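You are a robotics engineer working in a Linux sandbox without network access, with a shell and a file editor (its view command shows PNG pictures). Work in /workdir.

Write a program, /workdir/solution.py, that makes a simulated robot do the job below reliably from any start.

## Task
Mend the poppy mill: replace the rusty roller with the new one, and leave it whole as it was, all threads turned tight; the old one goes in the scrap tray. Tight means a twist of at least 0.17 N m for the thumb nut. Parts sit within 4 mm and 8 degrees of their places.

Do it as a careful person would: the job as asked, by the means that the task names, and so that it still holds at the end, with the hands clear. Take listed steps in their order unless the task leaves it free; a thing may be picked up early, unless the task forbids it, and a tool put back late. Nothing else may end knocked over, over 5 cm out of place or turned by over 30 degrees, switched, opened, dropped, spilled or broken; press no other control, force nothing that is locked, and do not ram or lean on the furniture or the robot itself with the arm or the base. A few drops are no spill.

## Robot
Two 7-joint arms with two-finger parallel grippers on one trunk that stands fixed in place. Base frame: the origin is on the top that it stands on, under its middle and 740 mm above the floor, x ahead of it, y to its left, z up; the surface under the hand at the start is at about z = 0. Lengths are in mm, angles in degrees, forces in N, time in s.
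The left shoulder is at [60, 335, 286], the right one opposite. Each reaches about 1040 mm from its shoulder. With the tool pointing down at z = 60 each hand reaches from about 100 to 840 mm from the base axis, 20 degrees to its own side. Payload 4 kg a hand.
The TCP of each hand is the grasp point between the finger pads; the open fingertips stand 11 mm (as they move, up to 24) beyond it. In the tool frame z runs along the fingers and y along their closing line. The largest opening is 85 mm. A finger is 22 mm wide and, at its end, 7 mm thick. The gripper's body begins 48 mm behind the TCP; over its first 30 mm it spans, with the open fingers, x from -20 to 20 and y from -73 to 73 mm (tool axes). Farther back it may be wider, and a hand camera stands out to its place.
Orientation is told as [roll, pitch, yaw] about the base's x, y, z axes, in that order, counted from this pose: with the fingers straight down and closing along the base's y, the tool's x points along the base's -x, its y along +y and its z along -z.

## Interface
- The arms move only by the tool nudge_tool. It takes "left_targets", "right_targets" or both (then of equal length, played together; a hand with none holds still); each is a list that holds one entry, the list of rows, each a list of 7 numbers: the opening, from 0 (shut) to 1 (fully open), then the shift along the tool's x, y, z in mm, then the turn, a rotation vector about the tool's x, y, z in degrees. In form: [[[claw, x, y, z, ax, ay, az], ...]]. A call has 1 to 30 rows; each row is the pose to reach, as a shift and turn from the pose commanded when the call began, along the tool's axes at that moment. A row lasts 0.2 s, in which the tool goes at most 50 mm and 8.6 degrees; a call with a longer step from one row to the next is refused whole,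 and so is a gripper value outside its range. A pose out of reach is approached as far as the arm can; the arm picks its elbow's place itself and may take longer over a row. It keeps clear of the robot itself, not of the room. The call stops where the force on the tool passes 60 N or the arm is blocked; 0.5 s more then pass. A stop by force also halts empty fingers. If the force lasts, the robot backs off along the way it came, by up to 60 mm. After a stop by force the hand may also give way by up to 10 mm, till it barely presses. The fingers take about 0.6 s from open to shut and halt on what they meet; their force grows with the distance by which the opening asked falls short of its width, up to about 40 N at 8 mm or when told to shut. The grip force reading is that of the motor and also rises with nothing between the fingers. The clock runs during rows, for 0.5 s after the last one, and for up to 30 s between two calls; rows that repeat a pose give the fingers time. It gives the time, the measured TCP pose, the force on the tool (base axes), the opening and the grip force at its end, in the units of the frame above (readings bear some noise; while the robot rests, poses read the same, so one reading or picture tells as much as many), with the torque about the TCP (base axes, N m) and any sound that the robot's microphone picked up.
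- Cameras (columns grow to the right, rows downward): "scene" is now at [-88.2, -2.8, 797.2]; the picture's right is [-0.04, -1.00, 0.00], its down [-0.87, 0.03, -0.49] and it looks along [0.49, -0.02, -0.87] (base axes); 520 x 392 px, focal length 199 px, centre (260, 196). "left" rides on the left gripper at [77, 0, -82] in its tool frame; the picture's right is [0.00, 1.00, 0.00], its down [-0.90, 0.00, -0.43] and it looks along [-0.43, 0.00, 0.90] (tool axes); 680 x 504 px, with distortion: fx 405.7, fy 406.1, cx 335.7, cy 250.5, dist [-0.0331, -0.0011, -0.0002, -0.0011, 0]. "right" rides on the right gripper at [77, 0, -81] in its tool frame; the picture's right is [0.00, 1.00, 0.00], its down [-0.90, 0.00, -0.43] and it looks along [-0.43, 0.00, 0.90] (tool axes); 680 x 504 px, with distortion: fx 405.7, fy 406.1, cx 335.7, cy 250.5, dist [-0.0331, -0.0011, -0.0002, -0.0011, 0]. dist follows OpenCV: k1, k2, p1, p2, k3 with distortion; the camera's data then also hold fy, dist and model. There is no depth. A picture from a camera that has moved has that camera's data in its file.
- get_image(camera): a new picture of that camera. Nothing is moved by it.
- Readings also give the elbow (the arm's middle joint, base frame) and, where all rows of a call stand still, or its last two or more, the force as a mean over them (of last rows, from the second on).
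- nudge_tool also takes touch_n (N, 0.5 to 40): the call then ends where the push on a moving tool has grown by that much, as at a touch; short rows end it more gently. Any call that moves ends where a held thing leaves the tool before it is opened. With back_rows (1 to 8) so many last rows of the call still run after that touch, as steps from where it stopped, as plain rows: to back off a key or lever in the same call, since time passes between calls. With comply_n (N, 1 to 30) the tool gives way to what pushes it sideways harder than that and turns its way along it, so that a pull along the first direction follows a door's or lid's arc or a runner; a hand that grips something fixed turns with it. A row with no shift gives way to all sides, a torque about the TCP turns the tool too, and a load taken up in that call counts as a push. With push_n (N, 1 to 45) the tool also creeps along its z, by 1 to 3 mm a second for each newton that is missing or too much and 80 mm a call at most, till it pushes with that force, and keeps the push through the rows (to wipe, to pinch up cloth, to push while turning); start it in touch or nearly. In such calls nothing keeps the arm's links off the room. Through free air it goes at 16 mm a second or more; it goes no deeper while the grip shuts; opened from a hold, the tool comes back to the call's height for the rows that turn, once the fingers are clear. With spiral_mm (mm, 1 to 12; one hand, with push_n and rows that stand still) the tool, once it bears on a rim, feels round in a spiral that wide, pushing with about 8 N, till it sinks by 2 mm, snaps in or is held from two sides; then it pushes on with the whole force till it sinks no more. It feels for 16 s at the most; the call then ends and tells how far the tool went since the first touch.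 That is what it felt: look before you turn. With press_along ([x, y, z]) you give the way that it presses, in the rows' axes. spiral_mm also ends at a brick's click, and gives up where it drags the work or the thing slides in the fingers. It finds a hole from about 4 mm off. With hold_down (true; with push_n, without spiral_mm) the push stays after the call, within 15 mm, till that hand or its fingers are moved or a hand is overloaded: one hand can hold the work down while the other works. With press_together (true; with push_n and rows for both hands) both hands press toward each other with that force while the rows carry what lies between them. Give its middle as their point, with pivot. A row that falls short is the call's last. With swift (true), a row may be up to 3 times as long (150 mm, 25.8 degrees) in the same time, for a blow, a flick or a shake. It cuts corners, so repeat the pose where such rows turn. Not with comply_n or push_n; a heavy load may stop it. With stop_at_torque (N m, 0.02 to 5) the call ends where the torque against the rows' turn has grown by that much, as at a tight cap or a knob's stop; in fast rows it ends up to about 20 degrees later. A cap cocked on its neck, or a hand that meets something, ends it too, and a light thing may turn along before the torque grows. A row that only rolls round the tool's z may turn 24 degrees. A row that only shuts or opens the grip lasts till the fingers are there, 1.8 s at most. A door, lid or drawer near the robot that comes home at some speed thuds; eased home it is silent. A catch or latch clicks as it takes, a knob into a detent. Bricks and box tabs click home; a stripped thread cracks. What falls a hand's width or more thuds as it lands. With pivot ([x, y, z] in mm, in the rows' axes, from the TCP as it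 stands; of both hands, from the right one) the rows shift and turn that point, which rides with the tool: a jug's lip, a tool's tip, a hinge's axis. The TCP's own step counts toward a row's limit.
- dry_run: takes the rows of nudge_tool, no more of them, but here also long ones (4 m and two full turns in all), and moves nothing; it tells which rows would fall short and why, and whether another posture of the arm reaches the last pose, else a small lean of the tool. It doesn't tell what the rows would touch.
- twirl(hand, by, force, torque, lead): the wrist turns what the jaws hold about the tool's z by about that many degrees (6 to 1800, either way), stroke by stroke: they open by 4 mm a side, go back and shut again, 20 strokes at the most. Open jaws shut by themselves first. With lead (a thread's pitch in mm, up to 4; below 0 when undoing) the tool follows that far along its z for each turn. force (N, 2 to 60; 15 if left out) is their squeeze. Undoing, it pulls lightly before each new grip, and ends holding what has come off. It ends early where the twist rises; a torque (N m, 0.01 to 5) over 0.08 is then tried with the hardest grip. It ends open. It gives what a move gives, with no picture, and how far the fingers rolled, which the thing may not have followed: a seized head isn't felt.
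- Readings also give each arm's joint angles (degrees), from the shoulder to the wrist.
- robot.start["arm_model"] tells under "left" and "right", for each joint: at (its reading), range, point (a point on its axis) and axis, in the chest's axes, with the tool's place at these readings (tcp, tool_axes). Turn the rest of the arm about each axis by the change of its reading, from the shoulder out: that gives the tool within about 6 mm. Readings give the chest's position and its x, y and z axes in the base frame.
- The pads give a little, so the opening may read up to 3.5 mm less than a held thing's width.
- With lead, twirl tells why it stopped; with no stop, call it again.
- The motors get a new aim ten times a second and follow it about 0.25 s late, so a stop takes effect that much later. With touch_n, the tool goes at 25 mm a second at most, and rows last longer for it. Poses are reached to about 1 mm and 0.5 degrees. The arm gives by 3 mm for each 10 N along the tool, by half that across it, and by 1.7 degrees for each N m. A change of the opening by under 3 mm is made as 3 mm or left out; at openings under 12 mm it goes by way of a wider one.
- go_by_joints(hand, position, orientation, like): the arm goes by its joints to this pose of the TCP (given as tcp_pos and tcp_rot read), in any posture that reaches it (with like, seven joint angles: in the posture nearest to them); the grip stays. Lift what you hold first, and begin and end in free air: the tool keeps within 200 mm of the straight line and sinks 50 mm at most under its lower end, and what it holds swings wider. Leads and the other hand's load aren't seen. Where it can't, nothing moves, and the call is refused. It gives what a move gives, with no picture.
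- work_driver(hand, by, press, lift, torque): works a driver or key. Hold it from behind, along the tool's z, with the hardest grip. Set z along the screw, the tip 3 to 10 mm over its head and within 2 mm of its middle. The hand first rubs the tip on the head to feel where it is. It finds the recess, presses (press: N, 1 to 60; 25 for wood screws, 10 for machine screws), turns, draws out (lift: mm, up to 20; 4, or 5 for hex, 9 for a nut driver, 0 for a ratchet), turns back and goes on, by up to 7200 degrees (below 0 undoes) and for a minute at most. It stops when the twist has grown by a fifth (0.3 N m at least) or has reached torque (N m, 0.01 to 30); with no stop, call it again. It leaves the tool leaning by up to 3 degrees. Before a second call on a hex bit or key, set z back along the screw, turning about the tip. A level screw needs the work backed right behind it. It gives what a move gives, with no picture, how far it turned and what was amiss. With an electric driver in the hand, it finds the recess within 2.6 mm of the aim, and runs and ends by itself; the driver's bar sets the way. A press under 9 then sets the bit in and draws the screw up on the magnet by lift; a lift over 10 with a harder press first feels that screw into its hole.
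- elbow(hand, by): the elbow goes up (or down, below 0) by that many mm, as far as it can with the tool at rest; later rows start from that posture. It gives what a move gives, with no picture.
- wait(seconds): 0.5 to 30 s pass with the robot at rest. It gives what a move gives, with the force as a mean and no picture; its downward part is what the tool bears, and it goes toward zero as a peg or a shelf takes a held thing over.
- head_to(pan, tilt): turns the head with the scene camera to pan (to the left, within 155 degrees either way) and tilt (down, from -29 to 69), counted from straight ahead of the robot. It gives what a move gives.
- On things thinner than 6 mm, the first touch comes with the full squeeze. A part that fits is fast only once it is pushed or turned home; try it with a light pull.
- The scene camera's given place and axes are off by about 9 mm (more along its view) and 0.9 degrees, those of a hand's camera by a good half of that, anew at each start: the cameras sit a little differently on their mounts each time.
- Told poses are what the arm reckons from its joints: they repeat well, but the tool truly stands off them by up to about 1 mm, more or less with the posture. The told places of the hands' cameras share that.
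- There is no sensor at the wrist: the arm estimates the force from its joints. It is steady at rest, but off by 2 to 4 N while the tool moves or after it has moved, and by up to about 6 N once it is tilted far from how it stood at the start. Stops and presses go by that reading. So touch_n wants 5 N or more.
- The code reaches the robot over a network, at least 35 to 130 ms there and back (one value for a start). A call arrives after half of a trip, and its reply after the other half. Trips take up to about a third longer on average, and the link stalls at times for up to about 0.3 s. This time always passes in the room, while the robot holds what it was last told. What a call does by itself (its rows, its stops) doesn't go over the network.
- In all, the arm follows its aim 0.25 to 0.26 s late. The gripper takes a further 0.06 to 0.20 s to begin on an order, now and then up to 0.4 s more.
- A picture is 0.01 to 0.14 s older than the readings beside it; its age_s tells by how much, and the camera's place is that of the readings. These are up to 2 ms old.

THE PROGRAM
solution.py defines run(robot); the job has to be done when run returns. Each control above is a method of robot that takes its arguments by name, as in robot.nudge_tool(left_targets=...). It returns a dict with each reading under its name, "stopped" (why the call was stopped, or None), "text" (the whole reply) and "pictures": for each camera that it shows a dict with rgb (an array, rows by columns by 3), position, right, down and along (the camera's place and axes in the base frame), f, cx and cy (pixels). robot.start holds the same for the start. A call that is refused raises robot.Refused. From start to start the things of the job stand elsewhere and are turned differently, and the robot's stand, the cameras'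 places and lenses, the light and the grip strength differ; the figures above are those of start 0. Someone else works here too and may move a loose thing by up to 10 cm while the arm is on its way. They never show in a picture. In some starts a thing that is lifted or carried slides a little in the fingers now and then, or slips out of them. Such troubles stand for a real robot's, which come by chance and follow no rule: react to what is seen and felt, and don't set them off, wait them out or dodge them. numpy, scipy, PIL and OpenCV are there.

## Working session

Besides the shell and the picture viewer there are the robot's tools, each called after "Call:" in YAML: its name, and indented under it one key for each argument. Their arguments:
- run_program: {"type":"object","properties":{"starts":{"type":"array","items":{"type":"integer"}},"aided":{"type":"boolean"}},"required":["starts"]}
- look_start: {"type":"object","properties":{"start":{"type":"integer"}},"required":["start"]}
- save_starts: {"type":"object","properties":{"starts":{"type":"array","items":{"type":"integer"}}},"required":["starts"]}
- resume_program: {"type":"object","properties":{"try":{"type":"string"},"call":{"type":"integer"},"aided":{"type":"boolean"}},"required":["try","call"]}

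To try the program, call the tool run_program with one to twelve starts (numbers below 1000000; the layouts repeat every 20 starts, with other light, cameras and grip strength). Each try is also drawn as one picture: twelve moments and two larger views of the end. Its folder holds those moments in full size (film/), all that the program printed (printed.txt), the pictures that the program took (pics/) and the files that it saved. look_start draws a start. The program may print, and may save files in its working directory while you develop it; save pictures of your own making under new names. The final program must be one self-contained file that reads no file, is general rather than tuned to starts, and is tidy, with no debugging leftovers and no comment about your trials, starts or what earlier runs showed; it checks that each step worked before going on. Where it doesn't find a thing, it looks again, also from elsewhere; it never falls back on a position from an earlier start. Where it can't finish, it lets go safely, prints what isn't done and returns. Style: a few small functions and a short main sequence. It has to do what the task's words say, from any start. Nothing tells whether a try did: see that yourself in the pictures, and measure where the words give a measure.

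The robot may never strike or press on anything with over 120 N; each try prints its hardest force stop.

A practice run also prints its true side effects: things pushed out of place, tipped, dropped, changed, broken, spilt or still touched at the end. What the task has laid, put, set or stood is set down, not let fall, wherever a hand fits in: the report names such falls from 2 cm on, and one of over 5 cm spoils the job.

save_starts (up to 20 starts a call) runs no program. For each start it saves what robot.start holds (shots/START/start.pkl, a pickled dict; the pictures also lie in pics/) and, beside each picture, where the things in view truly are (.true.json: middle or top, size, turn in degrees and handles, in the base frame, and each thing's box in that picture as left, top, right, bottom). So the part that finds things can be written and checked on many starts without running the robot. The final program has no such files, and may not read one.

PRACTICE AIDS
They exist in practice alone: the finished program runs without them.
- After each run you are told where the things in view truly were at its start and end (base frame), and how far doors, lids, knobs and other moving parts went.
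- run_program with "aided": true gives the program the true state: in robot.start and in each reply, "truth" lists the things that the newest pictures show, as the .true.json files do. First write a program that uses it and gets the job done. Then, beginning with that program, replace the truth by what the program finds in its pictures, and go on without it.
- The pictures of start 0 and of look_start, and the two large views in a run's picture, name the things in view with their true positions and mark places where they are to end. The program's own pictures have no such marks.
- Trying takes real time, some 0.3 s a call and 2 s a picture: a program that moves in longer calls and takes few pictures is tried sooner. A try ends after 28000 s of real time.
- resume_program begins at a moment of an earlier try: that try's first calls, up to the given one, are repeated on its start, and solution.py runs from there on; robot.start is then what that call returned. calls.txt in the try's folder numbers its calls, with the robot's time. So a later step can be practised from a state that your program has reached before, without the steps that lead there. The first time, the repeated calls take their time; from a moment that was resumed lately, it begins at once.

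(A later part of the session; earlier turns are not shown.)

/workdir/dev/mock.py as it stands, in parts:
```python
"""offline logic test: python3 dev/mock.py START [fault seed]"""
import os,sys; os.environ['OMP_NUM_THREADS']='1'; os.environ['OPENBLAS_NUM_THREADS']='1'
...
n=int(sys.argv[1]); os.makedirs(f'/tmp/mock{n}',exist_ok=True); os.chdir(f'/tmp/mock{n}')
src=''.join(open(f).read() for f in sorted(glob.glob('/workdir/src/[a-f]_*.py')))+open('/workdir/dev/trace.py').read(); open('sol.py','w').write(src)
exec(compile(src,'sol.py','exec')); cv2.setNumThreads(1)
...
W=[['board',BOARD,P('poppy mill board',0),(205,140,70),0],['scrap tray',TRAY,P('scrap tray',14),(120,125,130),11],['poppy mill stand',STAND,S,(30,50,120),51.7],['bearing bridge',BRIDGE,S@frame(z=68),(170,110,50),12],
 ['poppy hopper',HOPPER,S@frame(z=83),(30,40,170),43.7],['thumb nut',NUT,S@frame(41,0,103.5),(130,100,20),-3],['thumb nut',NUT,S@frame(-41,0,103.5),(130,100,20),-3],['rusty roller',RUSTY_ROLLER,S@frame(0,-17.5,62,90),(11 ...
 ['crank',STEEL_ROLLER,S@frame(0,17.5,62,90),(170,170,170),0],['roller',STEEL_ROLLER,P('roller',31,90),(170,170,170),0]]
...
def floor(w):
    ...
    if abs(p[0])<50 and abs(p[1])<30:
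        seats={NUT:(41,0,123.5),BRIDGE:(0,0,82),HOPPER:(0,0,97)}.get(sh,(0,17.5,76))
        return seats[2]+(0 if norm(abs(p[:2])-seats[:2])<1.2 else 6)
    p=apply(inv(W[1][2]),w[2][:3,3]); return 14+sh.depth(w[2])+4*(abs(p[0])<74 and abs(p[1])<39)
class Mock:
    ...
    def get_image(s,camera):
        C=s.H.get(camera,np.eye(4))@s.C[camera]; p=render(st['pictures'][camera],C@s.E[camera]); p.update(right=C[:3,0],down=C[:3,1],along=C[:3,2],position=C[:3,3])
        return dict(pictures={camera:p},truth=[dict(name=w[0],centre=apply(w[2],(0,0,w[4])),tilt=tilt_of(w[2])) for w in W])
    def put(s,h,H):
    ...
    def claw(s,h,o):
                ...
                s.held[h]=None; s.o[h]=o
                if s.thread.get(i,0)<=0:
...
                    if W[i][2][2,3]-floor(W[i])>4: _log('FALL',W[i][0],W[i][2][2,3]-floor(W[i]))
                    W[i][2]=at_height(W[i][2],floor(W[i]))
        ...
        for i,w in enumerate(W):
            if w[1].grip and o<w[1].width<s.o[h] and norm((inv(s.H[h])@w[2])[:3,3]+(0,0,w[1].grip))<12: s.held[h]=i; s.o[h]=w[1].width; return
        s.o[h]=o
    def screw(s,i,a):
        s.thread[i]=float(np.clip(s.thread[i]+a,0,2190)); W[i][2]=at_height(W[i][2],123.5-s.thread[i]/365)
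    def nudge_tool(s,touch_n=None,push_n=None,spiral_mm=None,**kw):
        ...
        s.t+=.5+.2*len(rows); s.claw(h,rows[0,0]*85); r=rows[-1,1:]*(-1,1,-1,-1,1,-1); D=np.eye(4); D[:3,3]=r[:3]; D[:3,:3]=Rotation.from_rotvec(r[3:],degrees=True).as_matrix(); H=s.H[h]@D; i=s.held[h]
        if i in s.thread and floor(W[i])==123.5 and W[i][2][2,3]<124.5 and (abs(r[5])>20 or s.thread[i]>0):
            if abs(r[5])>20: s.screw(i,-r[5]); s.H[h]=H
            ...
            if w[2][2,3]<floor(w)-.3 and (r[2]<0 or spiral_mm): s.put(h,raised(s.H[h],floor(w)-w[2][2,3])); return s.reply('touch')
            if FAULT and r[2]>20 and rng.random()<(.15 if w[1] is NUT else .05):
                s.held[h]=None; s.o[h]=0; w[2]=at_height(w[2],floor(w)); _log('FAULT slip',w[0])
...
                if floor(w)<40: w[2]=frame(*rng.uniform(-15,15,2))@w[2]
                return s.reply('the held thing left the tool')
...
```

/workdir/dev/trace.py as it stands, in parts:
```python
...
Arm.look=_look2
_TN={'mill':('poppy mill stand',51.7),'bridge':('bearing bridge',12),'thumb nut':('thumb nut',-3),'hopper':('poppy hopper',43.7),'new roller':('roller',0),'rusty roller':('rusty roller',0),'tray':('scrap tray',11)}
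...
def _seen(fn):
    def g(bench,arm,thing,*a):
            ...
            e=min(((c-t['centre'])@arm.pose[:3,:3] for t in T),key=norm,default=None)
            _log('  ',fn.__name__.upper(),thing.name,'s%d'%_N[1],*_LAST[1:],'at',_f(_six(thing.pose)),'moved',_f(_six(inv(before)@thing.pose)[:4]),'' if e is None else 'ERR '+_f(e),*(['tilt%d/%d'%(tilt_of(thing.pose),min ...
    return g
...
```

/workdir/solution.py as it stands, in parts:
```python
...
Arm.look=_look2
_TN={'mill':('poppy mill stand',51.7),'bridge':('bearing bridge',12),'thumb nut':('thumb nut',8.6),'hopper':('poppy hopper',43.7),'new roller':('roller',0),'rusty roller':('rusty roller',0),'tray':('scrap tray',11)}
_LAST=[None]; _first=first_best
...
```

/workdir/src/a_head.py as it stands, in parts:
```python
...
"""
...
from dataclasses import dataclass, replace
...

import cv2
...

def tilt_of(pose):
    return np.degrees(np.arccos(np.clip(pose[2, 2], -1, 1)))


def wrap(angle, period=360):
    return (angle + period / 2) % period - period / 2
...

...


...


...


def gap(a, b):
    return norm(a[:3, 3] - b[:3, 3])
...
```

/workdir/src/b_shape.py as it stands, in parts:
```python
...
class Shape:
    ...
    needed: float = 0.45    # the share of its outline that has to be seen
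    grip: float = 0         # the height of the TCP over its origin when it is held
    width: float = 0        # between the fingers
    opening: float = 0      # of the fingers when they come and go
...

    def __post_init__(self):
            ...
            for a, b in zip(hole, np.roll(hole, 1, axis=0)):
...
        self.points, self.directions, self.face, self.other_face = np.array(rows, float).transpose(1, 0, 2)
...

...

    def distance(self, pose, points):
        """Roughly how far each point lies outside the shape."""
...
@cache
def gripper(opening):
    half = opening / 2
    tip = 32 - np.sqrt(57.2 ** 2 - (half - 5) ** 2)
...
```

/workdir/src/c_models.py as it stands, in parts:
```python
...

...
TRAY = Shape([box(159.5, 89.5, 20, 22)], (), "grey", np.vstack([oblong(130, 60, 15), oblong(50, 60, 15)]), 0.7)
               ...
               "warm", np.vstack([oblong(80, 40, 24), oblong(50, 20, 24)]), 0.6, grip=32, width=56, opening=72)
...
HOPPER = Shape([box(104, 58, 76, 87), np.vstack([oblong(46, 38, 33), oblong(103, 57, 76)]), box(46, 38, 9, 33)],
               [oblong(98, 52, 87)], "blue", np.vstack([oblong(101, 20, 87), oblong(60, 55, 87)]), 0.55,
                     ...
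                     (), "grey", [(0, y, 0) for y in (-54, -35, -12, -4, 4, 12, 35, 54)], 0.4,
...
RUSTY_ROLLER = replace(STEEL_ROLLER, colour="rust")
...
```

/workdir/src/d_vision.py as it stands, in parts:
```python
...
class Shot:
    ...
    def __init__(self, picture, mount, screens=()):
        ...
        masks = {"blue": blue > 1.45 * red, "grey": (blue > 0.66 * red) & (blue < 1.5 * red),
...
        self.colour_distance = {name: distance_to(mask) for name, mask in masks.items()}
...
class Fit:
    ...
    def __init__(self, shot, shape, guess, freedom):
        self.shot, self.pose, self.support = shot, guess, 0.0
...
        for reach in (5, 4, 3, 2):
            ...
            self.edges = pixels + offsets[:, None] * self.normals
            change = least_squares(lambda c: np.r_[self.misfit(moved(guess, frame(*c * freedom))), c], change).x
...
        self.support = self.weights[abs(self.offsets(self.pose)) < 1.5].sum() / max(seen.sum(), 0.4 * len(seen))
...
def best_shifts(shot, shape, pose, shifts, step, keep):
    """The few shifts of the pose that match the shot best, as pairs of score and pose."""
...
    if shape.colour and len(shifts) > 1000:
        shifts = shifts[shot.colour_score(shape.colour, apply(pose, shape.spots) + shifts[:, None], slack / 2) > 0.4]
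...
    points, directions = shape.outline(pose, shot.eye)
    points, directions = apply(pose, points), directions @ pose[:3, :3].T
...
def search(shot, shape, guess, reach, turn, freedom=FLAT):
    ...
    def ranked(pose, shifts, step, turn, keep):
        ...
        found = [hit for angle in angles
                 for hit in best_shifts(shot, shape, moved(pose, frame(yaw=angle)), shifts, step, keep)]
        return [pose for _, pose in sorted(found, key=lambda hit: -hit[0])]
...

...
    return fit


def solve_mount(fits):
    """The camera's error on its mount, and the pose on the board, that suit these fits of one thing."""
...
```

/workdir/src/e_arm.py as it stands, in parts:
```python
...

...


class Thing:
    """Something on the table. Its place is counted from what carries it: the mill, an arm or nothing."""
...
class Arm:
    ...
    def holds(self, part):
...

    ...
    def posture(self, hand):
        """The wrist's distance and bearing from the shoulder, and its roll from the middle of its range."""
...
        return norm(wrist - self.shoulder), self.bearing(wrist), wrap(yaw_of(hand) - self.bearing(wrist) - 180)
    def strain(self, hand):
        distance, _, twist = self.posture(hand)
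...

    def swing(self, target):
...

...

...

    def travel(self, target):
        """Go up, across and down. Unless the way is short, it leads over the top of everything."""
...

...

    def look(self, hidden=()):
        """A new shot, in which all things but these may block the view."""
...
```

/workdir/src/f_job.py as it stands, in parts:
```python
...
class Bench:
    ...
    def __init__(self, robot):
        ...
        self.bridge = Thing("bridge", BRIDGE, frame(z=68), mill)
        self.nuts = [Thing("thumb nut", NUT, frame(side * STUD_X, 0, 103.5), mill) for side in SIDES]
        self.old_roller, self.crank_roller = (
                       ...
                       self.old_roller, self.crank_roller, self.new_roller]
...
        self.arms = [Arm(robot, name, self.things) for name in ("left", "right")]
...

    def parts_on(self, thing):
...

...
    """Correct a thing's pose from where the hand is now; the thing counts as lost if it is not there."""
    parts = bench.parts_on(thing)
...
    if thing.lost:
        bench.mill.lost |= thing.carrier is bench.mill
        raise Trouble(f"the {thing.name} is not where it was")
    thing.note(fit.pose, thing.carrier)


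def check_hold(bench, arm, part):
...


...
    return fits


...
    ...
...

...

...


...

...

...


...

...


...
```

```bash
cd /workdir; cp -r src src_011
python3 - <<'E'
def sub(f,a,b):
    s=open(f).read(); assert s.count(a)==1,(f,a,s.count(a)); open(f,'w').write(s.replace(a,b))
def cut(f,a,b,new=''):
    s=open(f).read(); i=s.index(a); j=s.index(b,i) if b else len(s); open(f,'w').write(s[:i]+new+s[j:])
H,S,M,V,A,J=['src/%s.py'%n for n in('a_head','b_shape','c_models','d_vision','e_arm','f_job')]
sub(H,'''def wrap(''','''def tilt_of(pose):
    return np.degrees(np.arccos(np.clip(pose[2, 2], -1, 1)))


def wrap(''')
sub(H,'''def gap(''','''def levelled(pose, z):
    return frame(*pose[:2, 3], z, yaw_of(pose))


def attitude(pose):
    return frame(*-pose[:3, 3]) @ pose


def moved(pose, change):
    """The pose after a change that is told about its own origin, but in the base's axes."""
    return frame(*pose[:3, 3]) @ change @ attitude(pose)


def gap(''')
sub(S,'YAW, PITCH = 3, 4\n\n\n','')
cut(S,'    spin: int','    grip: float')
sub(S,'''come and go
''','''come and go
    yaws: tuple = (0, 180)  # and leans: the ways in which the hand may stand over it
    leans: tuple = (0,)
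    rests: tuple = ((0, 90),)   # the tilts at which it can lie, each with the turn that tells its headings apart
''')
sub(S,'(0, 0, 1), (0, 0, 0))','(0, 0, 1), (0, 0, -1))')
sub(S,'''    def distance(''','''    def depth(self, pose):
        """How far it reaches below its origin."""
        return max(0, -(self.points @ pose[2, :3]).min())

    def distance(''')
cut(M,'NUT = Shape','HOPPER =','''NUT = Shape([drum(12.3, -5, 5.5), drum(6.5, -11.5, -5)], [circle(3, 5.5), circle(3, -11.5)], "brass", drum(8, -3, 3), 0.5,
            grip=15, width=24.5, opening=38, yaws=range(0, 360, 30), leans=range(-30, 46, 15),
            rests=((0, 0), (90, 180), (48, 180), (180, 0)))
''')
sub(M,'spin=PITCH, foot=17, grip=33, width=40, opening=46','grip=33, width=40, opening=46, leans=(0, -15, 15)')
sub(M,'HAND_BODY = Shape([box(60, 100, 55, 110), box(60, 50, 66, 110, -78)])','''LEAFLET = Shape([np.vstack([box(200, 600, 0, 1, 275), box(1, 600, 0, 270, 365)])])
HAND_BODY = Shape([box(60, 100, 55, 110), box(60, 50, 66, 110, -78), box(80, 80, 110, 200), box(110, 110, 200, 300)])''')
# vision
sub(V,'"warm": blue < 0.75 * red, "rust": green < 0.58 * red}','"warm": blue < 0.75 * red, "brass": blue < 0.42 * green, "rust": green < 0.58 * red}')
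sub(V,'change, freedom = np.zeros(6), np.where(np.arange(6) == shape.spin, 0, freedom)','change = np.zeros(6)')
sub(V,'self.misfit(guess @ frame(*c * freedom)), c]','self.misfit(moved(guess, frame(*c * freedom))), c]')
sub(V,'self.pose = guess @ frame(*change * freedom)','self.pose = moved(guess, frame(*change * freedom))')
sub(V,'''    slack = 1.5 + step * shot.picture["f"] / norm(shot.eye - apply(pose, shape.points.mean(axis=0)))
''','''    middle = apply(pose, shape.points.mean(axis=0))
    slack = 1.5 + step * shot.picture["f"] / norm(shot.eye - middle)
''')
sub(V,'''slack / 2) > 0.4]
''','''slack / 2) > 0.4]
        shifts = shifts[shot.shows(middle + shifts)]
''')
sub(V,'pose @ frame(yaw=angle), shifts','moved(pose, frame(yaw=angle)), shifts')
sub(V,'    turn = 0 if shape.spin == YAW else turn\n','')
cut(V,'def match(','def solve_mount','''def cross_check(shot, shape, first):
    """Fit the shape in a second shot, along the line of sight of a first fit. Both add to the support."""
    sight = first.pose[:3, 3] - first.shot.eye
    hits = best_shifts(shot, shape, first.pose, grid([20], 1) * sight / sight[2], 1, 1)
    pose = next((pose for _, pose in hits if gap(pose, first.pose) > 5), first.pose)
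    fit = first_best([Fit(shot, shape, pose, freedom) for freedom in (FLAT, ASLANT)], 0.2)
    fit.support = np.sqrt(fit.support * first.support)
    return fit


''')
sub(M,'drum(8, -3, 3), 0.5','oblong(12, 12, 0), 0.5')
# arm
sub(A,'return abs(self.opening - part.shape.width) < 4.5','return -9 < self.opening - part.shape.width < 4.5')
sub(A,'''        distance, _, twist = self.posture(hand)
        return max(0, 285 - distance, distance - 630) / 15 + (twist / 90) ** 2
''','''        distance, _, twist = self.posture(hand)
        from_trunk = norm(apply(hand, WRIST)[:2])
        return max(0, 285 - distance, distance - 630, 200 - from_trunk) / 15 + (twist / 90) ** 2
''')
sub(A,'wrist = apply(hand, (0, 0, 310))','wrist = apply(hand, WRIST)')
sub(A,'''class Thing:''','''WRIST = (0, 0, 310)


class Thing:''')
cut(A,'    def travel(','    def look(','''    def follow(self, *stations):
        for station in stations:
            if gap(self.pose, station) > 3 or norm(turn_between(self.pose, station)) > 2:
                self.move(station)

    def clear_height(self):
        """The height at which the hand, with its load, passes over everything."""
        top = max(thing.points()[:, 2].max() for thing in self.things if thing is not self.load and not thing.lost)
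        return top + max(25, self.load.shape.grip + self.load.shape.depth(self.load.pose) if self.load else 0)

    def travel(self, target):
        """Go up, across and down. Unless the way is short, it leads over the top of everything."""
        if norm((target - self.pose)[:2, 3]) > 25 or norm(turn_between(self.pose, target)) > 20:
            height = max(target[2, 3], self.clear_height() + 62)
            start = max(height, self.pose[2, 3])
            self.follow(at_height(self.pose, start), levelled(self.pose, start))
            self.swing(levelled(target, height))
            self.follow(at_height(target, height))
        self.follow(at_height(self.pose, max(self.pose[2, 3], target[2, 3])), target)

    def viewpoint(self, point, aside=0, height=280):
        way = frame(*self.shoulder[:2], height, self.bearing(point))
        return way @ frame(np.clip(norm(point[:2] - self.shoulder[:2]) + 30, 300, 570), aside, yaw=180)

''')
# job
sub(J,'frame(side * STUD_X, 0, 92)','frame(side * STUD_X, 0, 103.5)')
sub(J,'''        self.arms = [Arm(robot, name, self.things) for name in ("left", "right")]
''','''        self.leaflet = Thing("leaflet", LEAFLET, frame(*board[:2, 3]))
        self.arms = [Arm(robot, name, self.things) for name in ("left", "right")]
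        self.main, self.helper = sorted(self.arms, key=lambda arm: gap(arm.home, tray))
''')
cut(J,'def check(','def calibrate(','''def check(bench, arm, thing, reach=10, lift=0):
    """Correct a thing's pose from where the hand is now; the thing counts as lost if it is not there."""
    parts = bench.parts_on(thing)
    fit = search(arm.look([thing, *parts]), thing.shape.carrying(parts), thing.pose, (reach, reach, lift), 6)
    thing.lost = fit.support < thing.shape.needed or norm((fit.pose - thing.pose)[:2, 3]) > reach + 3
    if thing.lost:
        bench.mill.lost |= thing.carrier is bench.mill
        raise Trouble(f"the {thing.name} is not where it was")
    thing.note(fit.pose, thing.carrier)


def check_hold(bench, arm, part):
    """See whether the held part has slid down between the fingers."""
    before = part.pose
    check(bench, arm, part, 0, 14)
    part.note(at_height(before, part.pose[2, 3]) if gap(before, part.pose) > 2.5 else before, arm)


def sightings(bench, shot, thing, shape, spot):
    """The best fits for the thing in its seat, and for each way in which it may lie near the spot or on the bridge."""
    fits = [] if thing.seat is None else [search(shot, shape, bench.mill.pose @ thing.seat, (12, 12, 0), 10)]
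    floors = [((*spot[:2], BOARD_TOP), 170)] + [(apply(bench.bridge.pose, (0, 0, 24)), 56)] * (thing.shape is NUT)
    for point, reach in floors:
        for tilt, turn in shape.rests:
            pose = frame(*point, yaw_of(thing.pose), tilt)
            fits.append(search(shot, shape, raised(pose, shape.depth(pose)), (reach, reach, 0), turn))
    return fits


def look_round(bench, arm, thing, spot):
    """The best fit for the thing near a spot. A part, which may lie at any height, is looked at from two places."""
    hidden = [thing, *bench.parts_on(thing)]
    shape = thing.shape.carrying(hidden[1:])
    arm.travel(arm.viewpoint(spot, 120 if arm.load else 0))
    fits = sightings(bench, arm.look(hidden), thing, shape, spot)
    best = first_best(fits, 0)
    if shape.grip and best.support > 0.8 * shape.needed:
        views = [arm.viewpoint(best.pose[:3, 3], side * 90, arm.clear_height() + 35) for side in SIDES]
        arm.travel(max(views, key=lambda view: gap(view, arm.pose) + 2 * gap(view, bench.mill.pose)))
        shot = arm.look(hidden)
        best = first_best([cross_check(shot, shape, fit) for fit in fits], 0.03)
    return best


def find(bench, arm, thing):
    """Look for a thing where it was last, then in other places over the board."""
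    bench.make_room(arm)
    last, fits = thing.pose[:3, 3], []
    others = apply(bench.board.pose, [(x, y, 0) for x in (-280, -90, 90, 280) for y in (-100, 80)])
    for spot in [last, *sorted(others, key=lambda point: norm(point - last))]:
        with suppress(arm.robot.Refused):
            fits.append(look_round(bench, arm, thing, spot))
            if fits[-1].support > thing.shape.needed + 0.1:
                break
    best = max(fits, key=lambda fit: fit.support, default=None)
    if not best or best.support < thing.shape.needed:
        raise Trouble(f"the {thing.name} is not to be found")
    seated = thing.seat is not None and gap(best.pose, bench.mill.pose @ thing.seat) < 9 and tilt_of(best.pose) < 20
    thing.note(best.pose, bench.mill if seated else None)
    thing.lost = False


''')
sub(J,'''    bench.make_room(arm)
    mill, parts = bench.mill''','''    mill, parts = bench.mill''')
cut(J,'def survey(','def spot_rust','''def survey(bench):
    calibrate(bench, bench.helper)
    find(bench, bench.helper, bench.new_roller)
    calibrate(bench, bench.main)
    find(bench, bench.main, bench.tray)
    bench.board.place = search(bench.main.look(), BOARD, bench.board.pose, (40, 40, 0), 3).pose


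''')
sub(J,'''    arm.travel(arm.viewpoint(bench.mill.pose[:3, 3]))
''','''    bench.make_room(arm)
    arm.travel(arm.viewpoint(bench.mill.pose[:3, 3]))
''')
cut(J,'def awkwardness(',None,'''def awkwardness(bench, arm, part, hand):
    """How hard this hand pose is on the arm, and how close it comes to other things."""
    points = apply(hand, np.vstack([gripper(part.shape.opening).points, HAND_BODY.points])[::2])
    rooms = [thing.shape.distance(thing.pose, points).min() for thing in [*bench.things, bench.leaflet]
             if thing is not part and thing is not bench.board]
    rooms.append(RESTS.distance(bench.board.pose, points).min())
    return arm.strain(hand) + sum(max(0, 8 - room) / 4 + 2 * max(0, -room) for room in rooms)


def best_grip(bench, arm, part):
    """The least cost of taking the part with this arm, and the part's pose in the hand that goes with it.

    A fallen nut is best taken across its head and with the hand leaning, so that leaning back sets it upright.
    """
    shape, pose, options = part.shape, part.pose, []
    fallen = shape is NUT and tilt_of(pose) > 20
    base = frame(*pose[:3, 3], np.degrees(np.arctan2(pose[1, 2], pose[0, 2]))) if fallen else pose
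    floor = pose[2, 3] - shape.depth(pose) + 1.5
    for yaw, lean in product(shape.yaws, shape.leans):
        hand = base @ frame(yaw=yaw, pitch=lean) @ frame(z=shape.grip)
        hand = at_height(hand, max(hand[2, 3], floor + gripper(shape.width).depth(hand)))
        hold = inv(hand) @ pose
        if fallen and 0.2 < abs(hold[1, 2]) < 0.95:
            continue
        cost = awkwardness(bench, arm, part, hand)
        if fallen:
            cost += abs(lean) / 40 + min(tilt_of(frame(pitch=back) @ hold) for back in shape.leans) / 15
        else:
            cost += abs(lean) / (4 if shape is NUT else 10)
        if shape in (BRIDGE, HOPPER):
            cost += arm.strain(bench.mill.pose @ part.seat @ inv(hold))
        options.append((cost, hold))
    return min(options, key=lambda option: option[0])


def best_place(bench, arm, part, pose):
    """Of the poses that are as good as this one for the held part, the one that suits the arm best, with its cost."""
    options = []
    for yaw, lean in product(part.shape.yaws, part.shape.leans):
        goal = pose @ frame(yaw=yaw, pitch=lean) @ attitude(part.place)
        cost = abs(lean) / 10 + (tilt_of(goal) / 3 if part.shape is NUT else 0)
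        options.append((cost + awkwardness(bench, arm, part, goal @ inv(part.place)), goal))
    return min(options, key=lambda option: option[0])


def free_spot(bench, arm, part):
    """A place on the board for the held part: in easy reach, with room for the hand, and near the tray."""
    local, board = grid((350, 110, 0), 10), bench.board.pose
    spots, outline = apply(board, local)[:, :2], part.shape.points[:, :2] @ board[:2, :2].T
    rooms = [norm(spots - each.shoulder[:2], axis=1) - 280 for each in bench.arms]
    rooms.append(600 - norm(spots - arm.shoulder[:2], axis=1))
    for thing in bench.things:
        points = thing.points()
        points = points[points[:, 2] > BOARD_TOP + 3]
        if thing is not part and len(points) > 3:
            sides = ConvexHull(points[:, :2], qhull_options="QJ").equations.T
            gaps = spots @ sides[:2] + sides[2] + (outline @ sides[:2]).min(axis=0)
            rooms.append(gaps.max(axis=1) - 15 - 0.45 * (points[:, 2].max() - BOARD_TOP))
    best = np.argmax(np.min(rooms, axis=0, initial=15) - norm(spots - bench.tray.pose[:2, 3], axis=1) / 30)
    goal = best_place(bench, arm, part, board @ frame(*local[best, :2], BOARD_TOP + part.shape.depth(board)))[1]
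    return at_height(goal, BOARD_TOP + part.shape.depth(goal))


# ---------------------------------------------------------------- threads

STROKE = 230


def wind_up(bench, arm, nut, way):
    """Roll the open hand back for a stroke, and centre it on the nut with the fingertips clear of the bridge."""
    arm.roll_to(NUT.opening, way * STROKE / 2)
    arm.move(frame(*nut.pose[:2, 3], (bench.mill.pose @ nut.seat)[2, 3] + NUT.grip + 4.5, yaw_of(arm.pose)))


def unscrew(bench, arm, nut):
    """Turn the nut back, stroke by stroke, until it follows a light pull."""
    for _ in range(16):
        wind_up(bench, arm, nut, -1)
        start = arm.pose[2, 3]
        arm.roll(0, -STROKE, -LEAD * STROKE / 360)
        if not arm.holds(nut):
            raise Trouble("the fingers missed it")
        arm.move(raised(arm.pose, 4))
        rise = arm.pose[2, 3] - start
        if rise > 2.6:
            nut.place = at_height(nut.place, nut.seat[2, 3] + THREAD + rise)
            return
        nut.turns += STROKE / 360
    raise Trouble("it does not come off its thread")


def screw_down(bench, arm, nut):
    """Run the nut most of the way down with a grip too light to strip it, then tighten it by feel."""
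    reach_round(bench, arm, nut)
    while nut.turns > 1:
        wind_up(bench, arm, nut, 1)
        arm.roll(NUT.width - 3, STROKE, LEAD * STROKE / 360 + 0.6)
        nut.turns -= STROKE / 360
    for _ in range(5):
        wind_up(bench, arm, nut, 0.7)
        reply = arm.read(arm.robot.twirl(hand=arm.name, by=720, force=20, torque=0.4, lead=LEAD))
        if "torque asked for" in reply["text"]:
            nut.turns, nut.place = 0, at_height(nut.place, nut.seat[2, 3])
            return
    raise Trouble("it does not get tight")


# ---------------------------------------------------------------- handling

def reach_round(bench, arm, part):
    """Bring the open fingers down on both sides of the part, looking on the way. Returns its pose in the hand."""
    hold = best_grip(bench, arm, part)[1]
    arm.travel(raised(part.pose @ inv(hold), 50))
    arm.open_to(part.shape.opening)
    if part.carrier:
        check(bench, arm, part.carrier)
    check(bench, arm, part)
    arm.settle(raised(part.pose @ inv(hold), 30))
    stopped = arm.move(part.pose @ inv(hold), step=5, touch_n=10)
    short = arm.pose[2, 3] - (part.pose @ inv(hold))[2, 3] + 0.5 if stopped else 0
    if short > 4.5:
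        part.lost = True
        raise Trouble("the fingers met something on the way down")
    check(bench, arm, part, 3)
    arm.settle(raised(part.pose @ inv(hold), short))
    hold[::2, 3] = (inv(arm.pose) @ part.pose)[::2, 3]
    return hold


def pick(bench, arm, part):
    bench.make_room(arm)
    hold = reach_round(bench, arm, part)
    if part.shape is NUT and part.carrier:
        unscrew(bench, arm, part)
        hold = frame(z=(part.pose - arm.pose)[2, 3])
    arm.open_to(0)
    start = arm.pose
    if not arm.holds(part) or arm.move(raised(start, 28), step=4, touch_n=15) or not arm.holds(part):
        if arm.holds(part):
            arm.move(start, step=3, touch_n=8)
        part.lost = True
        raise Trouble("it did not come up with the hand")
    part.note(arm.pose @ hold, arm)


def lower(arm, part, goal):
    """Lower the held part toward the goal until it touches; tell how far above the goal that was."""
    hand = goal @ inv(part.place)
    arm.settle(raised(hand, 28))
    arm.move(raised(hand, -7), step=1.7, touch_n=6)
    return (part.pose - goal)[2, 3]


def let_go(arm, part, carrier=None):
    part.note(part.pose, carrier)
    arm.open_to(part.shape.opening)
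    arm.move(raised(arm.pose, 50))


def set_down(bench, arm, part, goal):
    """A touch that comes early is tried once more: the part may have slid down, or something may lie there."""
    arm.travel(raised(goal @ inv(part.place), 28))
    if lower(arm, part, goal) > 4 and lower(arm, part, goal) > 14:
        arm.move(raised(arm.pose, 30))
        for thing in bench.things:
            thing.lost |= not thing.carrier and thing is not bench.board and gap(thing.pose, goal) < 200
        raise Trouble("something is in the way")
    part.note(goal, arm)
    let_go(arm, part)
    part.lost = part.shape is NUT and tilt_of(goal) > 5
    if not part.lost:
        check(bench, arm, part, 20)


def park(bench, arm, part):
    set_down(bench, arm, part, free_spot(bench, arm, part))


def scrap(bench, arm, part):
    tray = bench.tray
    middle = tray.pose @ frame(z=TRAY_FLOOR + part.shape.depth(tray.pose), yaw=90)
    place = inv(tray.pose) @ best_place(bench, arm, part, middle)[1]
    arm.travel(raised(tray.pose @ place @ inv(part.place), 80))
    check(bench, arm, tray)
    set_down(bench, arm, part, tray.pose @ place)
    bench.new_roller.seat = part.seat


def insert(bench, arm, part):
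    """Put the held part into its seat on the mill, feeling for the way in if it rests too high."""
    mill, seat = bench.mill, raised(part.seat, THREAD if part.shape is NUT else 0)
    if part.shape not in (BRIDGE, HOPPER):
        seat = inv(mill.pose) @ best_place(bench, arm, part, mill.pose @ seat)[1]
    arm.travel(raised(mill.pose @ seat @ inv(part.place), 55))
    check_hold(bench, arm, part)
    check(bench, arm, mill, 4)
    goal = mill.pose @ seat
    if lower(arm, part, goal) > 2:
        arm.play(np.zeros((3, 6)), push_n=8, spiral_mm=4)
    if (part.pose - goal)[2, 3] > 3:
        arm.move(raised(arm.pose, 30))
        part.lost = True
        raise Trouble("it does not go into its seat")
    let_go(arm, part, mill)


def install(bench, arm, part):
    insert(bench, arm, part)
    if part.shape is NUT:
        screw_down(bench, arm, part)
        let_go(arm, part, bench.mill)
    check(bench, arm, bench.mill)
    check(bench, arm, part)
    if gap(part.place, part.seat) > 3.5:
        raise Trouble("it does not sit in its place")
    part.place = part.seat


def carry(bench, part, deliver):
    """Pick the part up with the handier arm and deliver it. After a mishap, look round and try again."""
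    arm = bench.main
    for _ in range(12):
        try:
            for thing in bench.things:
                if thing.lost and thing is not arm.load:
                    find(bench, arm, thing)
            if not arm.load:
                arm = min(bench.arms, key=lambda arm: best_grip(bench, arm, part)[0] + 3 * (arm is bench.helper))
                pick(bench, arm, part)
            askew = part.lost or part.shape is NUT and tilt_of(part.place) > 5
            if deliver is not install or not askew:
                return deliver(bench, arm, part)
            park(bench, arm, part)
        except (Trouble, arm.robot.Refused) as trouble:
            print(f"The {part.name}: {trouble}")
            if not arm.load:
                arm.open_to(max(arm.asked, part.shape.opening))
    raise Trouble(f"too many mishaps with the {part.name}")


def withdraw(bench):
    """Set down whatever is still held, and take the hands away."""
    for arm in sorted(bench.arms, key=lambda arm: not arm.load):
        try:
            if arm.load:
                part, goal = arm.load, free_spot(bench, arm, arm.load)
                arm.travel(raised(goal @ inv(part.place), 28))
                lower(arm, part, goal)
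                let_go(arm, part)
            arm.travel(arm.home)
        except (Trouble, arm.robot.Refused) as trouble:
            print(f"The {arm.name} arm could not withdraw: {trouble}")


def run(robot):
    bench, steps = None, []
    try:
        bench = Bench(robot)
        survey(bench)
        covers = [bench.hopper, *bench.nuts, bench.bridge]
        steps = ([(park, part) for part in covers] + [(scrap, bench.old_roller), (install, bench.new_roller)]
                 + [(install, part) for part in reversed(covers)])
        while steps:
            deliver, part = steps[0]
            if deliver is scrap:
                spot_rust(bench, bench.main)
            carry(bench, part, deliver)
            steps.pop(0)
        print("The mill is mended, and the rusty roller is in the scrap tray.")
    except (Trouble, robot.Refused) as trouble:
        undone = ", ".join(f"{deliver.__name__} the {part.name}" for deliver, part in steps)
        print(f"Stopped: {trouble}. Not done: {undone or 'the whole job'}.")
    if bench:
        withdraw(bench)
''')
sub(M,'BOARD = Shape([box(820, 330, 0, BOARD_TOP)] + [box(12, 26, BOARD_TOP, 34, x) for x in (-194, -276)], needed=0.5)','RESTS = Shape([box(12, 26, BOARD_TOP, 34, x) for x in (-194, -276)])\nBOARD = Shape([box(820, 330, 0, BOARD_TOP), *RESTS.solids], needed=0.5)')
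sub(H,'from dataclasses import dataclass, replace\n','from contextlib import suppress\nfrom dataclasses import dataclass, replace\nfrom functools import cache\nfrom itertools import product\n')
sub(S,'def gripper(','@cache\ndef gripper(')
# dev files
T='dev/trace.py'
sub(T,"'thumb nut':('thumb nut',8.6)","'thumb nut':('thumb nut',-3)")
cut(T,'_LAST=[None]','def _seen','''_LAST=[None]; _first=first_best; _search=search; _cross=cross_check
def search(*a):
    f=_search(*a); _LAST.append('%02.0f'%min(99,100*f.support)); return f
def cross_check(*a):
    f=_cross(*a); _LAST.append('x%02.0f'%min(99,100*f.support)); return f
''')
sub(T,"'' if e is None else 'ERR '+_f(e),","'' if e is None else 'ERR '+_f(e),*(['tilt%d/%d'%(tilt_of(thing.pose),min(T,key=lambda t:norm(c-t['centre'])).get('tilt',0))] if T and n=='thumb nut' and fn.__name__=='find' else []),")
sub('vis.py',"'thumb nut':(NUT,8.6,0)","'thumb nut':(NUT,-3,0)")
K='dev/mock.py'
s=open(K).read().replace('41,0,92)','41,0,103.5)').replace('(130,100,20),8.6]','(130,100,20),-3]').replace('NUT:(41,0,112)','NUT:(41,0,123.5)').replace('14+sh.foot+','14+sh.depth(w[2])+').replace('112-s.thread','123.5-s.thread').replace('floor(W[i])==112 and W[i][2][2,3]<113','floor(W[i])==123.5 and W[i][2][2,3]<124.5').replace('+(0,0,w[1].grip))<9','+(0,0,w[1].grip))<12')
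s=s.replace("""                if s.thread.get(i,0)<=0:
""","""                if s.thread.get(i,0)<=0:
                    if i in s.thread:
                        T=W[i][2]; t=tilt_of(T); W[i][2]=frame(*T[:3,3],np.degrees(np.arctan2(T[1,2],T[0,2])),0 if t<25 else 48 if t<66 else 90 if t<118 else 180)
""").replace("centre=apply(w[2],(0,0,w[4])))","centre=apply(w[2],(0,0,w[4])),tilt=tilt_of(w[2]))")
s=s.replace("""                if floor(w)<40: w[2]=""","""                if w[1] is NUT:
                    xy=apply(W[2][2],(rng.uniform(-70,70),rng.choice([-1,1])*rng.uniform(80,110),0))[:2] if floor(w)>40 else w[2][:2,3]
                    w[2]=frame(*xy,0,rng.uniform(0,360),rng.choice([0,48,90,90,180])); w[2]=at_height(w[2],floor(w))
                if floor(w)<40: w[2]=""").replace("rng.random()<.1:","rng.random()<(.15 if w[1] is NUT else .05):")
open(K,'w').write(s)
E
(timeout 560 python3 dev/mock.py 3 & timeout 560 python3 dev/mock.py 12 5; wait) 2>&1 | cut -c1-300; tail -qn1 /tmp/mock{3,12}/log.txt; grep FIND /tmp/mock12/log.txt | cut -c1-230
```

```text
The mill is mended, and the rusty roller is in the scrap tray.
3 END [('bridge', '-0 -0 68 -0'), ('hopper', '-0 0 83 -0'), ('mb nut', '41 0 104 69'), ('mb nut', '-41 0 104 69'), ('roller', '0 -17 62 90')] rusty -0 0 21 90
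The thumb nut: the thumb nut is not where it was
The mill is mended, and the rusty roller is in the scrap tray.
12 END [('bridge', '-0 -0 68 -0'), ('hopper', '-0 0 83 -0'), ('mb nut', '41 -0 104 44'), ('mb nut', '-41 0 104 44'), ('roller', '-0 -18 62 90')] rusty 0 0 21 90
END rt55 cpu55
END rt60 cpu60
   FIND mill s1 80 at 277.1 -28.8 14.0 -44.4 0.0 0.0 moved 82.3 -28.3 0.0 45.6 ERR -6.5 2.9 -0.0 cpu3.3
   FIND new roller s7 85 x83 at 356.1 354.2 30.9 -177.1 0.0 0.0 moved -65.7 50.6 -0.1 -87.0 ERR 0.1 0.1 -0.1 cpu1.3
   FIND mill s8 57 at 275.7 -21.9 14.0 -43.7 0.0 0.0 moved 0.4 0.5 0.0 0.4 ERR -0.4 0.5 0.0 cpu3.4
   FIND tray s13 99 at 310.1 -215.0 14.0 -90.0 0.0 0.0 moved 4.8 5.6 0.0 -0.1 ERR -0.1 0.0 0.0 cpu1.0
   FIND thumb nut s61 12 90 43 66 66 00 00 00 00 x00 x94 x43 x62 x61 x00 x00 x00 x00 at 432.3 69.5 25.5 -119.1 0.0 0.0 moved -31.7 -3.6 0.0 0.3 ERR 0.0 -0.1 0.0 tilt0/0 cpu3.1
```

```bash
cd /workdir && ls && wc -l src/*.py && cat build.sh
```

```text
build.sh
cal.txt
dev
lg.sh
lv.py
mk.sh
mont.py
mounts.pkl
pics
pk.py
runs
shots
solution.py
src
src_011
start0
sv.py
svlib.py
t_bias.py
t_brass.py
t_cal.py
t_dim.py
t_loc.py
t_nut.py
t_park.py
t_pull.py
t_scene.py
t_show.py
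t_touch.py
tab.py
vis.py
   77 src/a_head.py
  101 src/b_shape.py
   29 src/c_models.py
  216 src/d_vision.py
  143 src/e_arm.py
  423 src/f_job.py
  989 total
#!/bin/bash
cd /workdir; cat src/[a-f]_*.py > solution.py
for f in "$@"; do cat dev/$f.py >> solution.py; done
python3 -c "import ast;ast.parse(open('solution.py').read())"; wc -l solution.py
```

```bash
cd /workdir && cat src/a_*.py src/b_*.py src/c_*.py
```

```text
"""Mend the poppy mill: take it apart, swap the rusty roller for the new one, and build it up again.

Things are found by fitting solid models to the edges in the hand cameras' pictures.
A pose is a 4 x 4 matrix in the base frame (mm). A hand's z points back along its fingers and
its y along their closing line; a part's z points up and its x along its length.
"""
from contextlib import suppress
from dataclasses import dataclass, replace
from functools import cache
from itertools import product

import cv2
import numpy as np
from numpy.linalg import inv, norm
from scipy.optimize import least_squares
from scipy.spatial import ConvexHull
from scipy.spatial.transform import Rotation


class Trouble(Exception):
    """A step did not work."""


# ---------------------------------------------------------------- poses

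def frame(x=0.0, y=0.0, z=0.0, yaw=0.0, pitch=0.0, roll=0.0):
    pose = np.eye(4)
    pose[:3, :3] = Rotation.from_euler("xyz", [roll, pitch, yaw], degrees=True).as_matrix()
    pose[:3, 3] = x, y, z
    return pose


def apply(pose, points):
    return np.asarray(points) @ pose[:3, :3].T + pose[:3, 3]


def yaw_of(pose):
    return np.degrees(np.arctan2(pose[1, 0] - pose[0, 1], pose[0, 0] + pose[1, 1]))


def tilt_of(pose):
    return np.degrees(np.arccos(np.clip(pose[2, 2], -1, 1)))


def wrap(angle, period=360):
    return (angle + period / 2) % period - period / 2


def raised(pose, by):
    return frame(z=by) @ pose


def at_height(pose, z):
    return raised(pose, z - pose[2, 3])


def levelled(pose, z):
    return frame(*pose[:2, 3], z, yaw_of(pose))


def attitude(pose):
    return frame(*-pose[:3, 3]) @ pose


def moved(pose, change):
    """The pose after a change that is told about its own origin, but in the base's axes."""
    return frame(*pose[:3, 3]) @ change @ attitude(pose)


def gap(a, b):
    return norm(a[:3, 3] - b[:3, 3])


def turn_between(a, b):
    return Rotation.from_matrix(a[:3, :3].T @ b[:3, :3]).as_rotvec(degrees=True)


# ---------------------------------------------------------------- models

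def box(length, width, low, high, x=0.0, y=0.0):
    return np.array([(x + i * length / 2, y + j * width / 2, z)
                     for z in (low, high) for i, j in ((1, 1), (-1, 1), (-1, -1), (1, -1))])


def oblong(length, width, z):
    return box(length, width, z, z)[:4]


def circle(radius, z, x=0.0):
    angles = np.linspace(0, 2 * np.pi, 28 if radius > 8 else 14, endpoint=False)
    return np.c_[x + radius * np.cos(angles), radius * np.sin(angles), np.full(len(angles), z)]


def drum(radius, low, high, x=0.0):
    return np.vstack([circle(radius, low, x), circle(radius, high, x)])


def lying_drum(radius, start, end):
    return drum(radius, start, end)[:, (0, 2, 1)]


def edge_samples(a, b, face, other_face):
    """Rows of point, direction and the normals of the two faces that meet in the edge a-b."""
    count = int(np.clip(norm(b - a) / 2.5, 1, 40))
    return [(a + (b - a) * (k + 0.5) / count, (b - a) / norm(b - a), face, other_face) for k in range(count)]


@dataclass(eq=False)
class Shape:
    """Convex solids, with what it takes to see them and to hold them."""
    solids: list
    holes: tuple = ()       # outlines of the holes in its top
    colour: str = ""
    spots: tuple = ()       # points that show this colour
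    needed: float = 0.45    # the share of its outline that has to be seen
    grip: float = 0         # the height of the TCP over its origin when it is held
    width: float = 0        # between the fingers
    opening: float = 0      # of the fingers when they come and go
    yaws: tuple = (0, 180)  # and leans: the ways in which the hand may stand over it
    leans: tuple = (0,)
    rests: tuple = ((0, 90),)   # the tilts at which it can lie, each with the turn that tells its headings apart

    def __post_init__(self):
        self.planes, rows = [], []
        for hull in map(ConvexHull, self.solids):
            self.planes.append(np.unique(hull.equations.round(5), axis=0))
            faces = hull.equations[:, :3]
            for i, neighbours in enumerate(hull.neighbors):
                for j in neighbours[(neighbours > i) & (faces[neighbours] @ faces[i] < 0.999)]:
                    ends = hull.points[np.intersect1d(hull.simplices[i], hull.simplices[j])]
                    rows += edge_samples(*ends, faces[i], faces[j])
        for hole in self.holes:
            for a, b in zip(hole, np.roll(hole, 1, axis=0)):
                rows += edge_samples(a, b, (0, 0, 1), (0, 0, -1))
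        self.points, self.directions, self.face, self.other_face = np.array(rows, float).transpose(1, 0, 2)
        self.radius = norm(self.points[:, :2], axis=1).max()

    def depth(self, pose):
        """How far it reaches below its origin."""
        return max(0, -(self.points @ pose[2, :3]).min())

    def distance(self, pose, points):
        """Roughly how far each point lies outside the shape."""
        points = apply(inv(pose), points)
        return np.min([(points @ planes[:, :3].T + planes[:, 3]).max(axis=1) for planes in self.planes], axis=0)

    def hides(self, pose, points, eye, margin):
        points, eye = apply(inv(pose), points), apply(inv(pose), eye)
        hidden = np.zeros(len(points), bool)
        for planes in self.planes:
            slope = (eye - points) @ planes[:, :3].T + 1e-9
            cut = -(points @ planes[:, :3].T + planes[:, 3] - margin) / slope
            hidden |= np.where(slope < 0, cut, 0).max(axis=1) < np.where(slope > 0, cut, 1).min(axis=1)
        return hidden

    def outline(self, pose, eye):
        """The edge points, with their directions, that show from the eye."""
        sight = apply(inv(pose), eye) - self.points
        one, other = (sight * self.face).sum(axis=1) > 0, (sight * self.other_face).sum(axis=1) > 0
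        sharp = (self.face * self.other_face).sum(axis=1) < 0.85
        shown = np.flatnonzero(np.where(sharp, one | other, one ^ other))
        shown = shown[~self.hides(pose, apply(pose, self.points[shown]), eye, -0.2)]
        return self.points[shown], self.directions[shown]

    def carrying(self, parts):
        return replace(self, solids=self.solids + [apply(p.place, solid) for p in parts for solid in p.shape.solids],
                       holes=[*self.holes, *(apply(p.place, hole) for p in parts for hole in p.shape.holes)])


@cache
def gripper(opening):
    half = opening / 2
    tip = 32 - np.sqrt(57.2 ** 2 - (half - 5) ** 2)
    pad = box(22, 7, tip, tip + 40, y=half + 3.5)
    link = np.vstack([box(22, 6, tip + 12, tip + 13, y=half + 7), box(34, 42, tip + 45, 60, y=half + 20)])
    return Shape([solid * (1, side, 1) for solid in (pad, link) for side in SIDES])


SIDES = (1, -1)
BOARD_TOP, TRAY_FLOOR, STUD_X = 14, 4, 41
LEAD, THREAD = 1.0, 6.0

RESTS = Shape([box(12, 26, BOARD_TOP, 34, x) for x in (-194, -276)])
BOARD = Shape([box(820, 330, 0, BOARD_TOP), *RESTS.solids], needed=0.5)
TRAY = Shape([box(159.5, 89.5, 20, 22)], (), "grey", np.vstack([oblong(130, 60, 15), oblong(50, 60, 15)]), 0.7)
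STAND = Shape([box(140.5, 110.3, 0, 11)]
              + [box(12, width, 11, 81.5, side * STUD_X, y) for side in SIDES
                 for width, y in ((12.7, -29.6), (24.5, 0), (12.7, 29.6))]
              + [drum(3, 81, 103, side * STUD_X) for side in SIDES],
              (), "blue", np.vstack([oblong(128, 98, 12), oblong(128, 70, 12), oblong(60, 98, 12)]), 0.36)
BRIDGE = Shape([box(100, 56, 14, 24)], [oblong(40, 32, 24)] + [circle(3.6, 24, side * STUD_X) for side in SIDES],
               "warm", np.vstack([oblong(80, 40, 24), oblong(50, 20, 24)]), 0.6, grip=32, width=56, opening=72)
NUT = Shape([drum(12.3, -5, 5.5), drum(6.5, -11.5, -5)], [circle(3, 5.5), circle(3, -11.5)], "brass", oblong(12, 12, 0), 0.5,
            grip=15, width=24.5, opening=38, yaws=range(0, 360, 30), leans=range(-30, 46, 15),
            rests=((0, 0), (90, 180), (48, 180), (180, 0)))
HOPPER = Shape([box(104, 58, 76, 87), np.vstack([oblong(46, 38, 33), oblong(103, 57, 76)]), box(46, 38, 9, 33)],
               [oblong(98, 52, 87)], "blue", np.vstack([oblong(101, 20, 87), oblong(60, 55, 87)]), 0.55,
               grip=83, width=58, opening=85)
STEEL_ROLLER = Shape([lying_drum(16.9, -19.8, 19.8), lying_drum(4.9, -49, 49),
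                      lying_drum(9.8, 49, 58.7), lying_drum(9.8, -58.7, -49)],
                     (), "grey", [(0, y, 0) for y in (-54, -35, -12, -4, 4, 12, 35, 54)], 0.4,
                     grip=33, width=40, opening=46, leans=(0, -15, 15))
RUSTY_ROLLER = replace(STEEL_ROLLER, colour="rust")
LEAFLET = Shape([np.vstack([box(200, 600, 0, 1, 275), box(1, 600, 0, 270, 365)])])
HAND_BODY = Shape([box(60, 100, 55, 110), box(60, 50, 66, 110, -78), box(80, 80, 110, 200), box(110, 110, 200, 300)])
```

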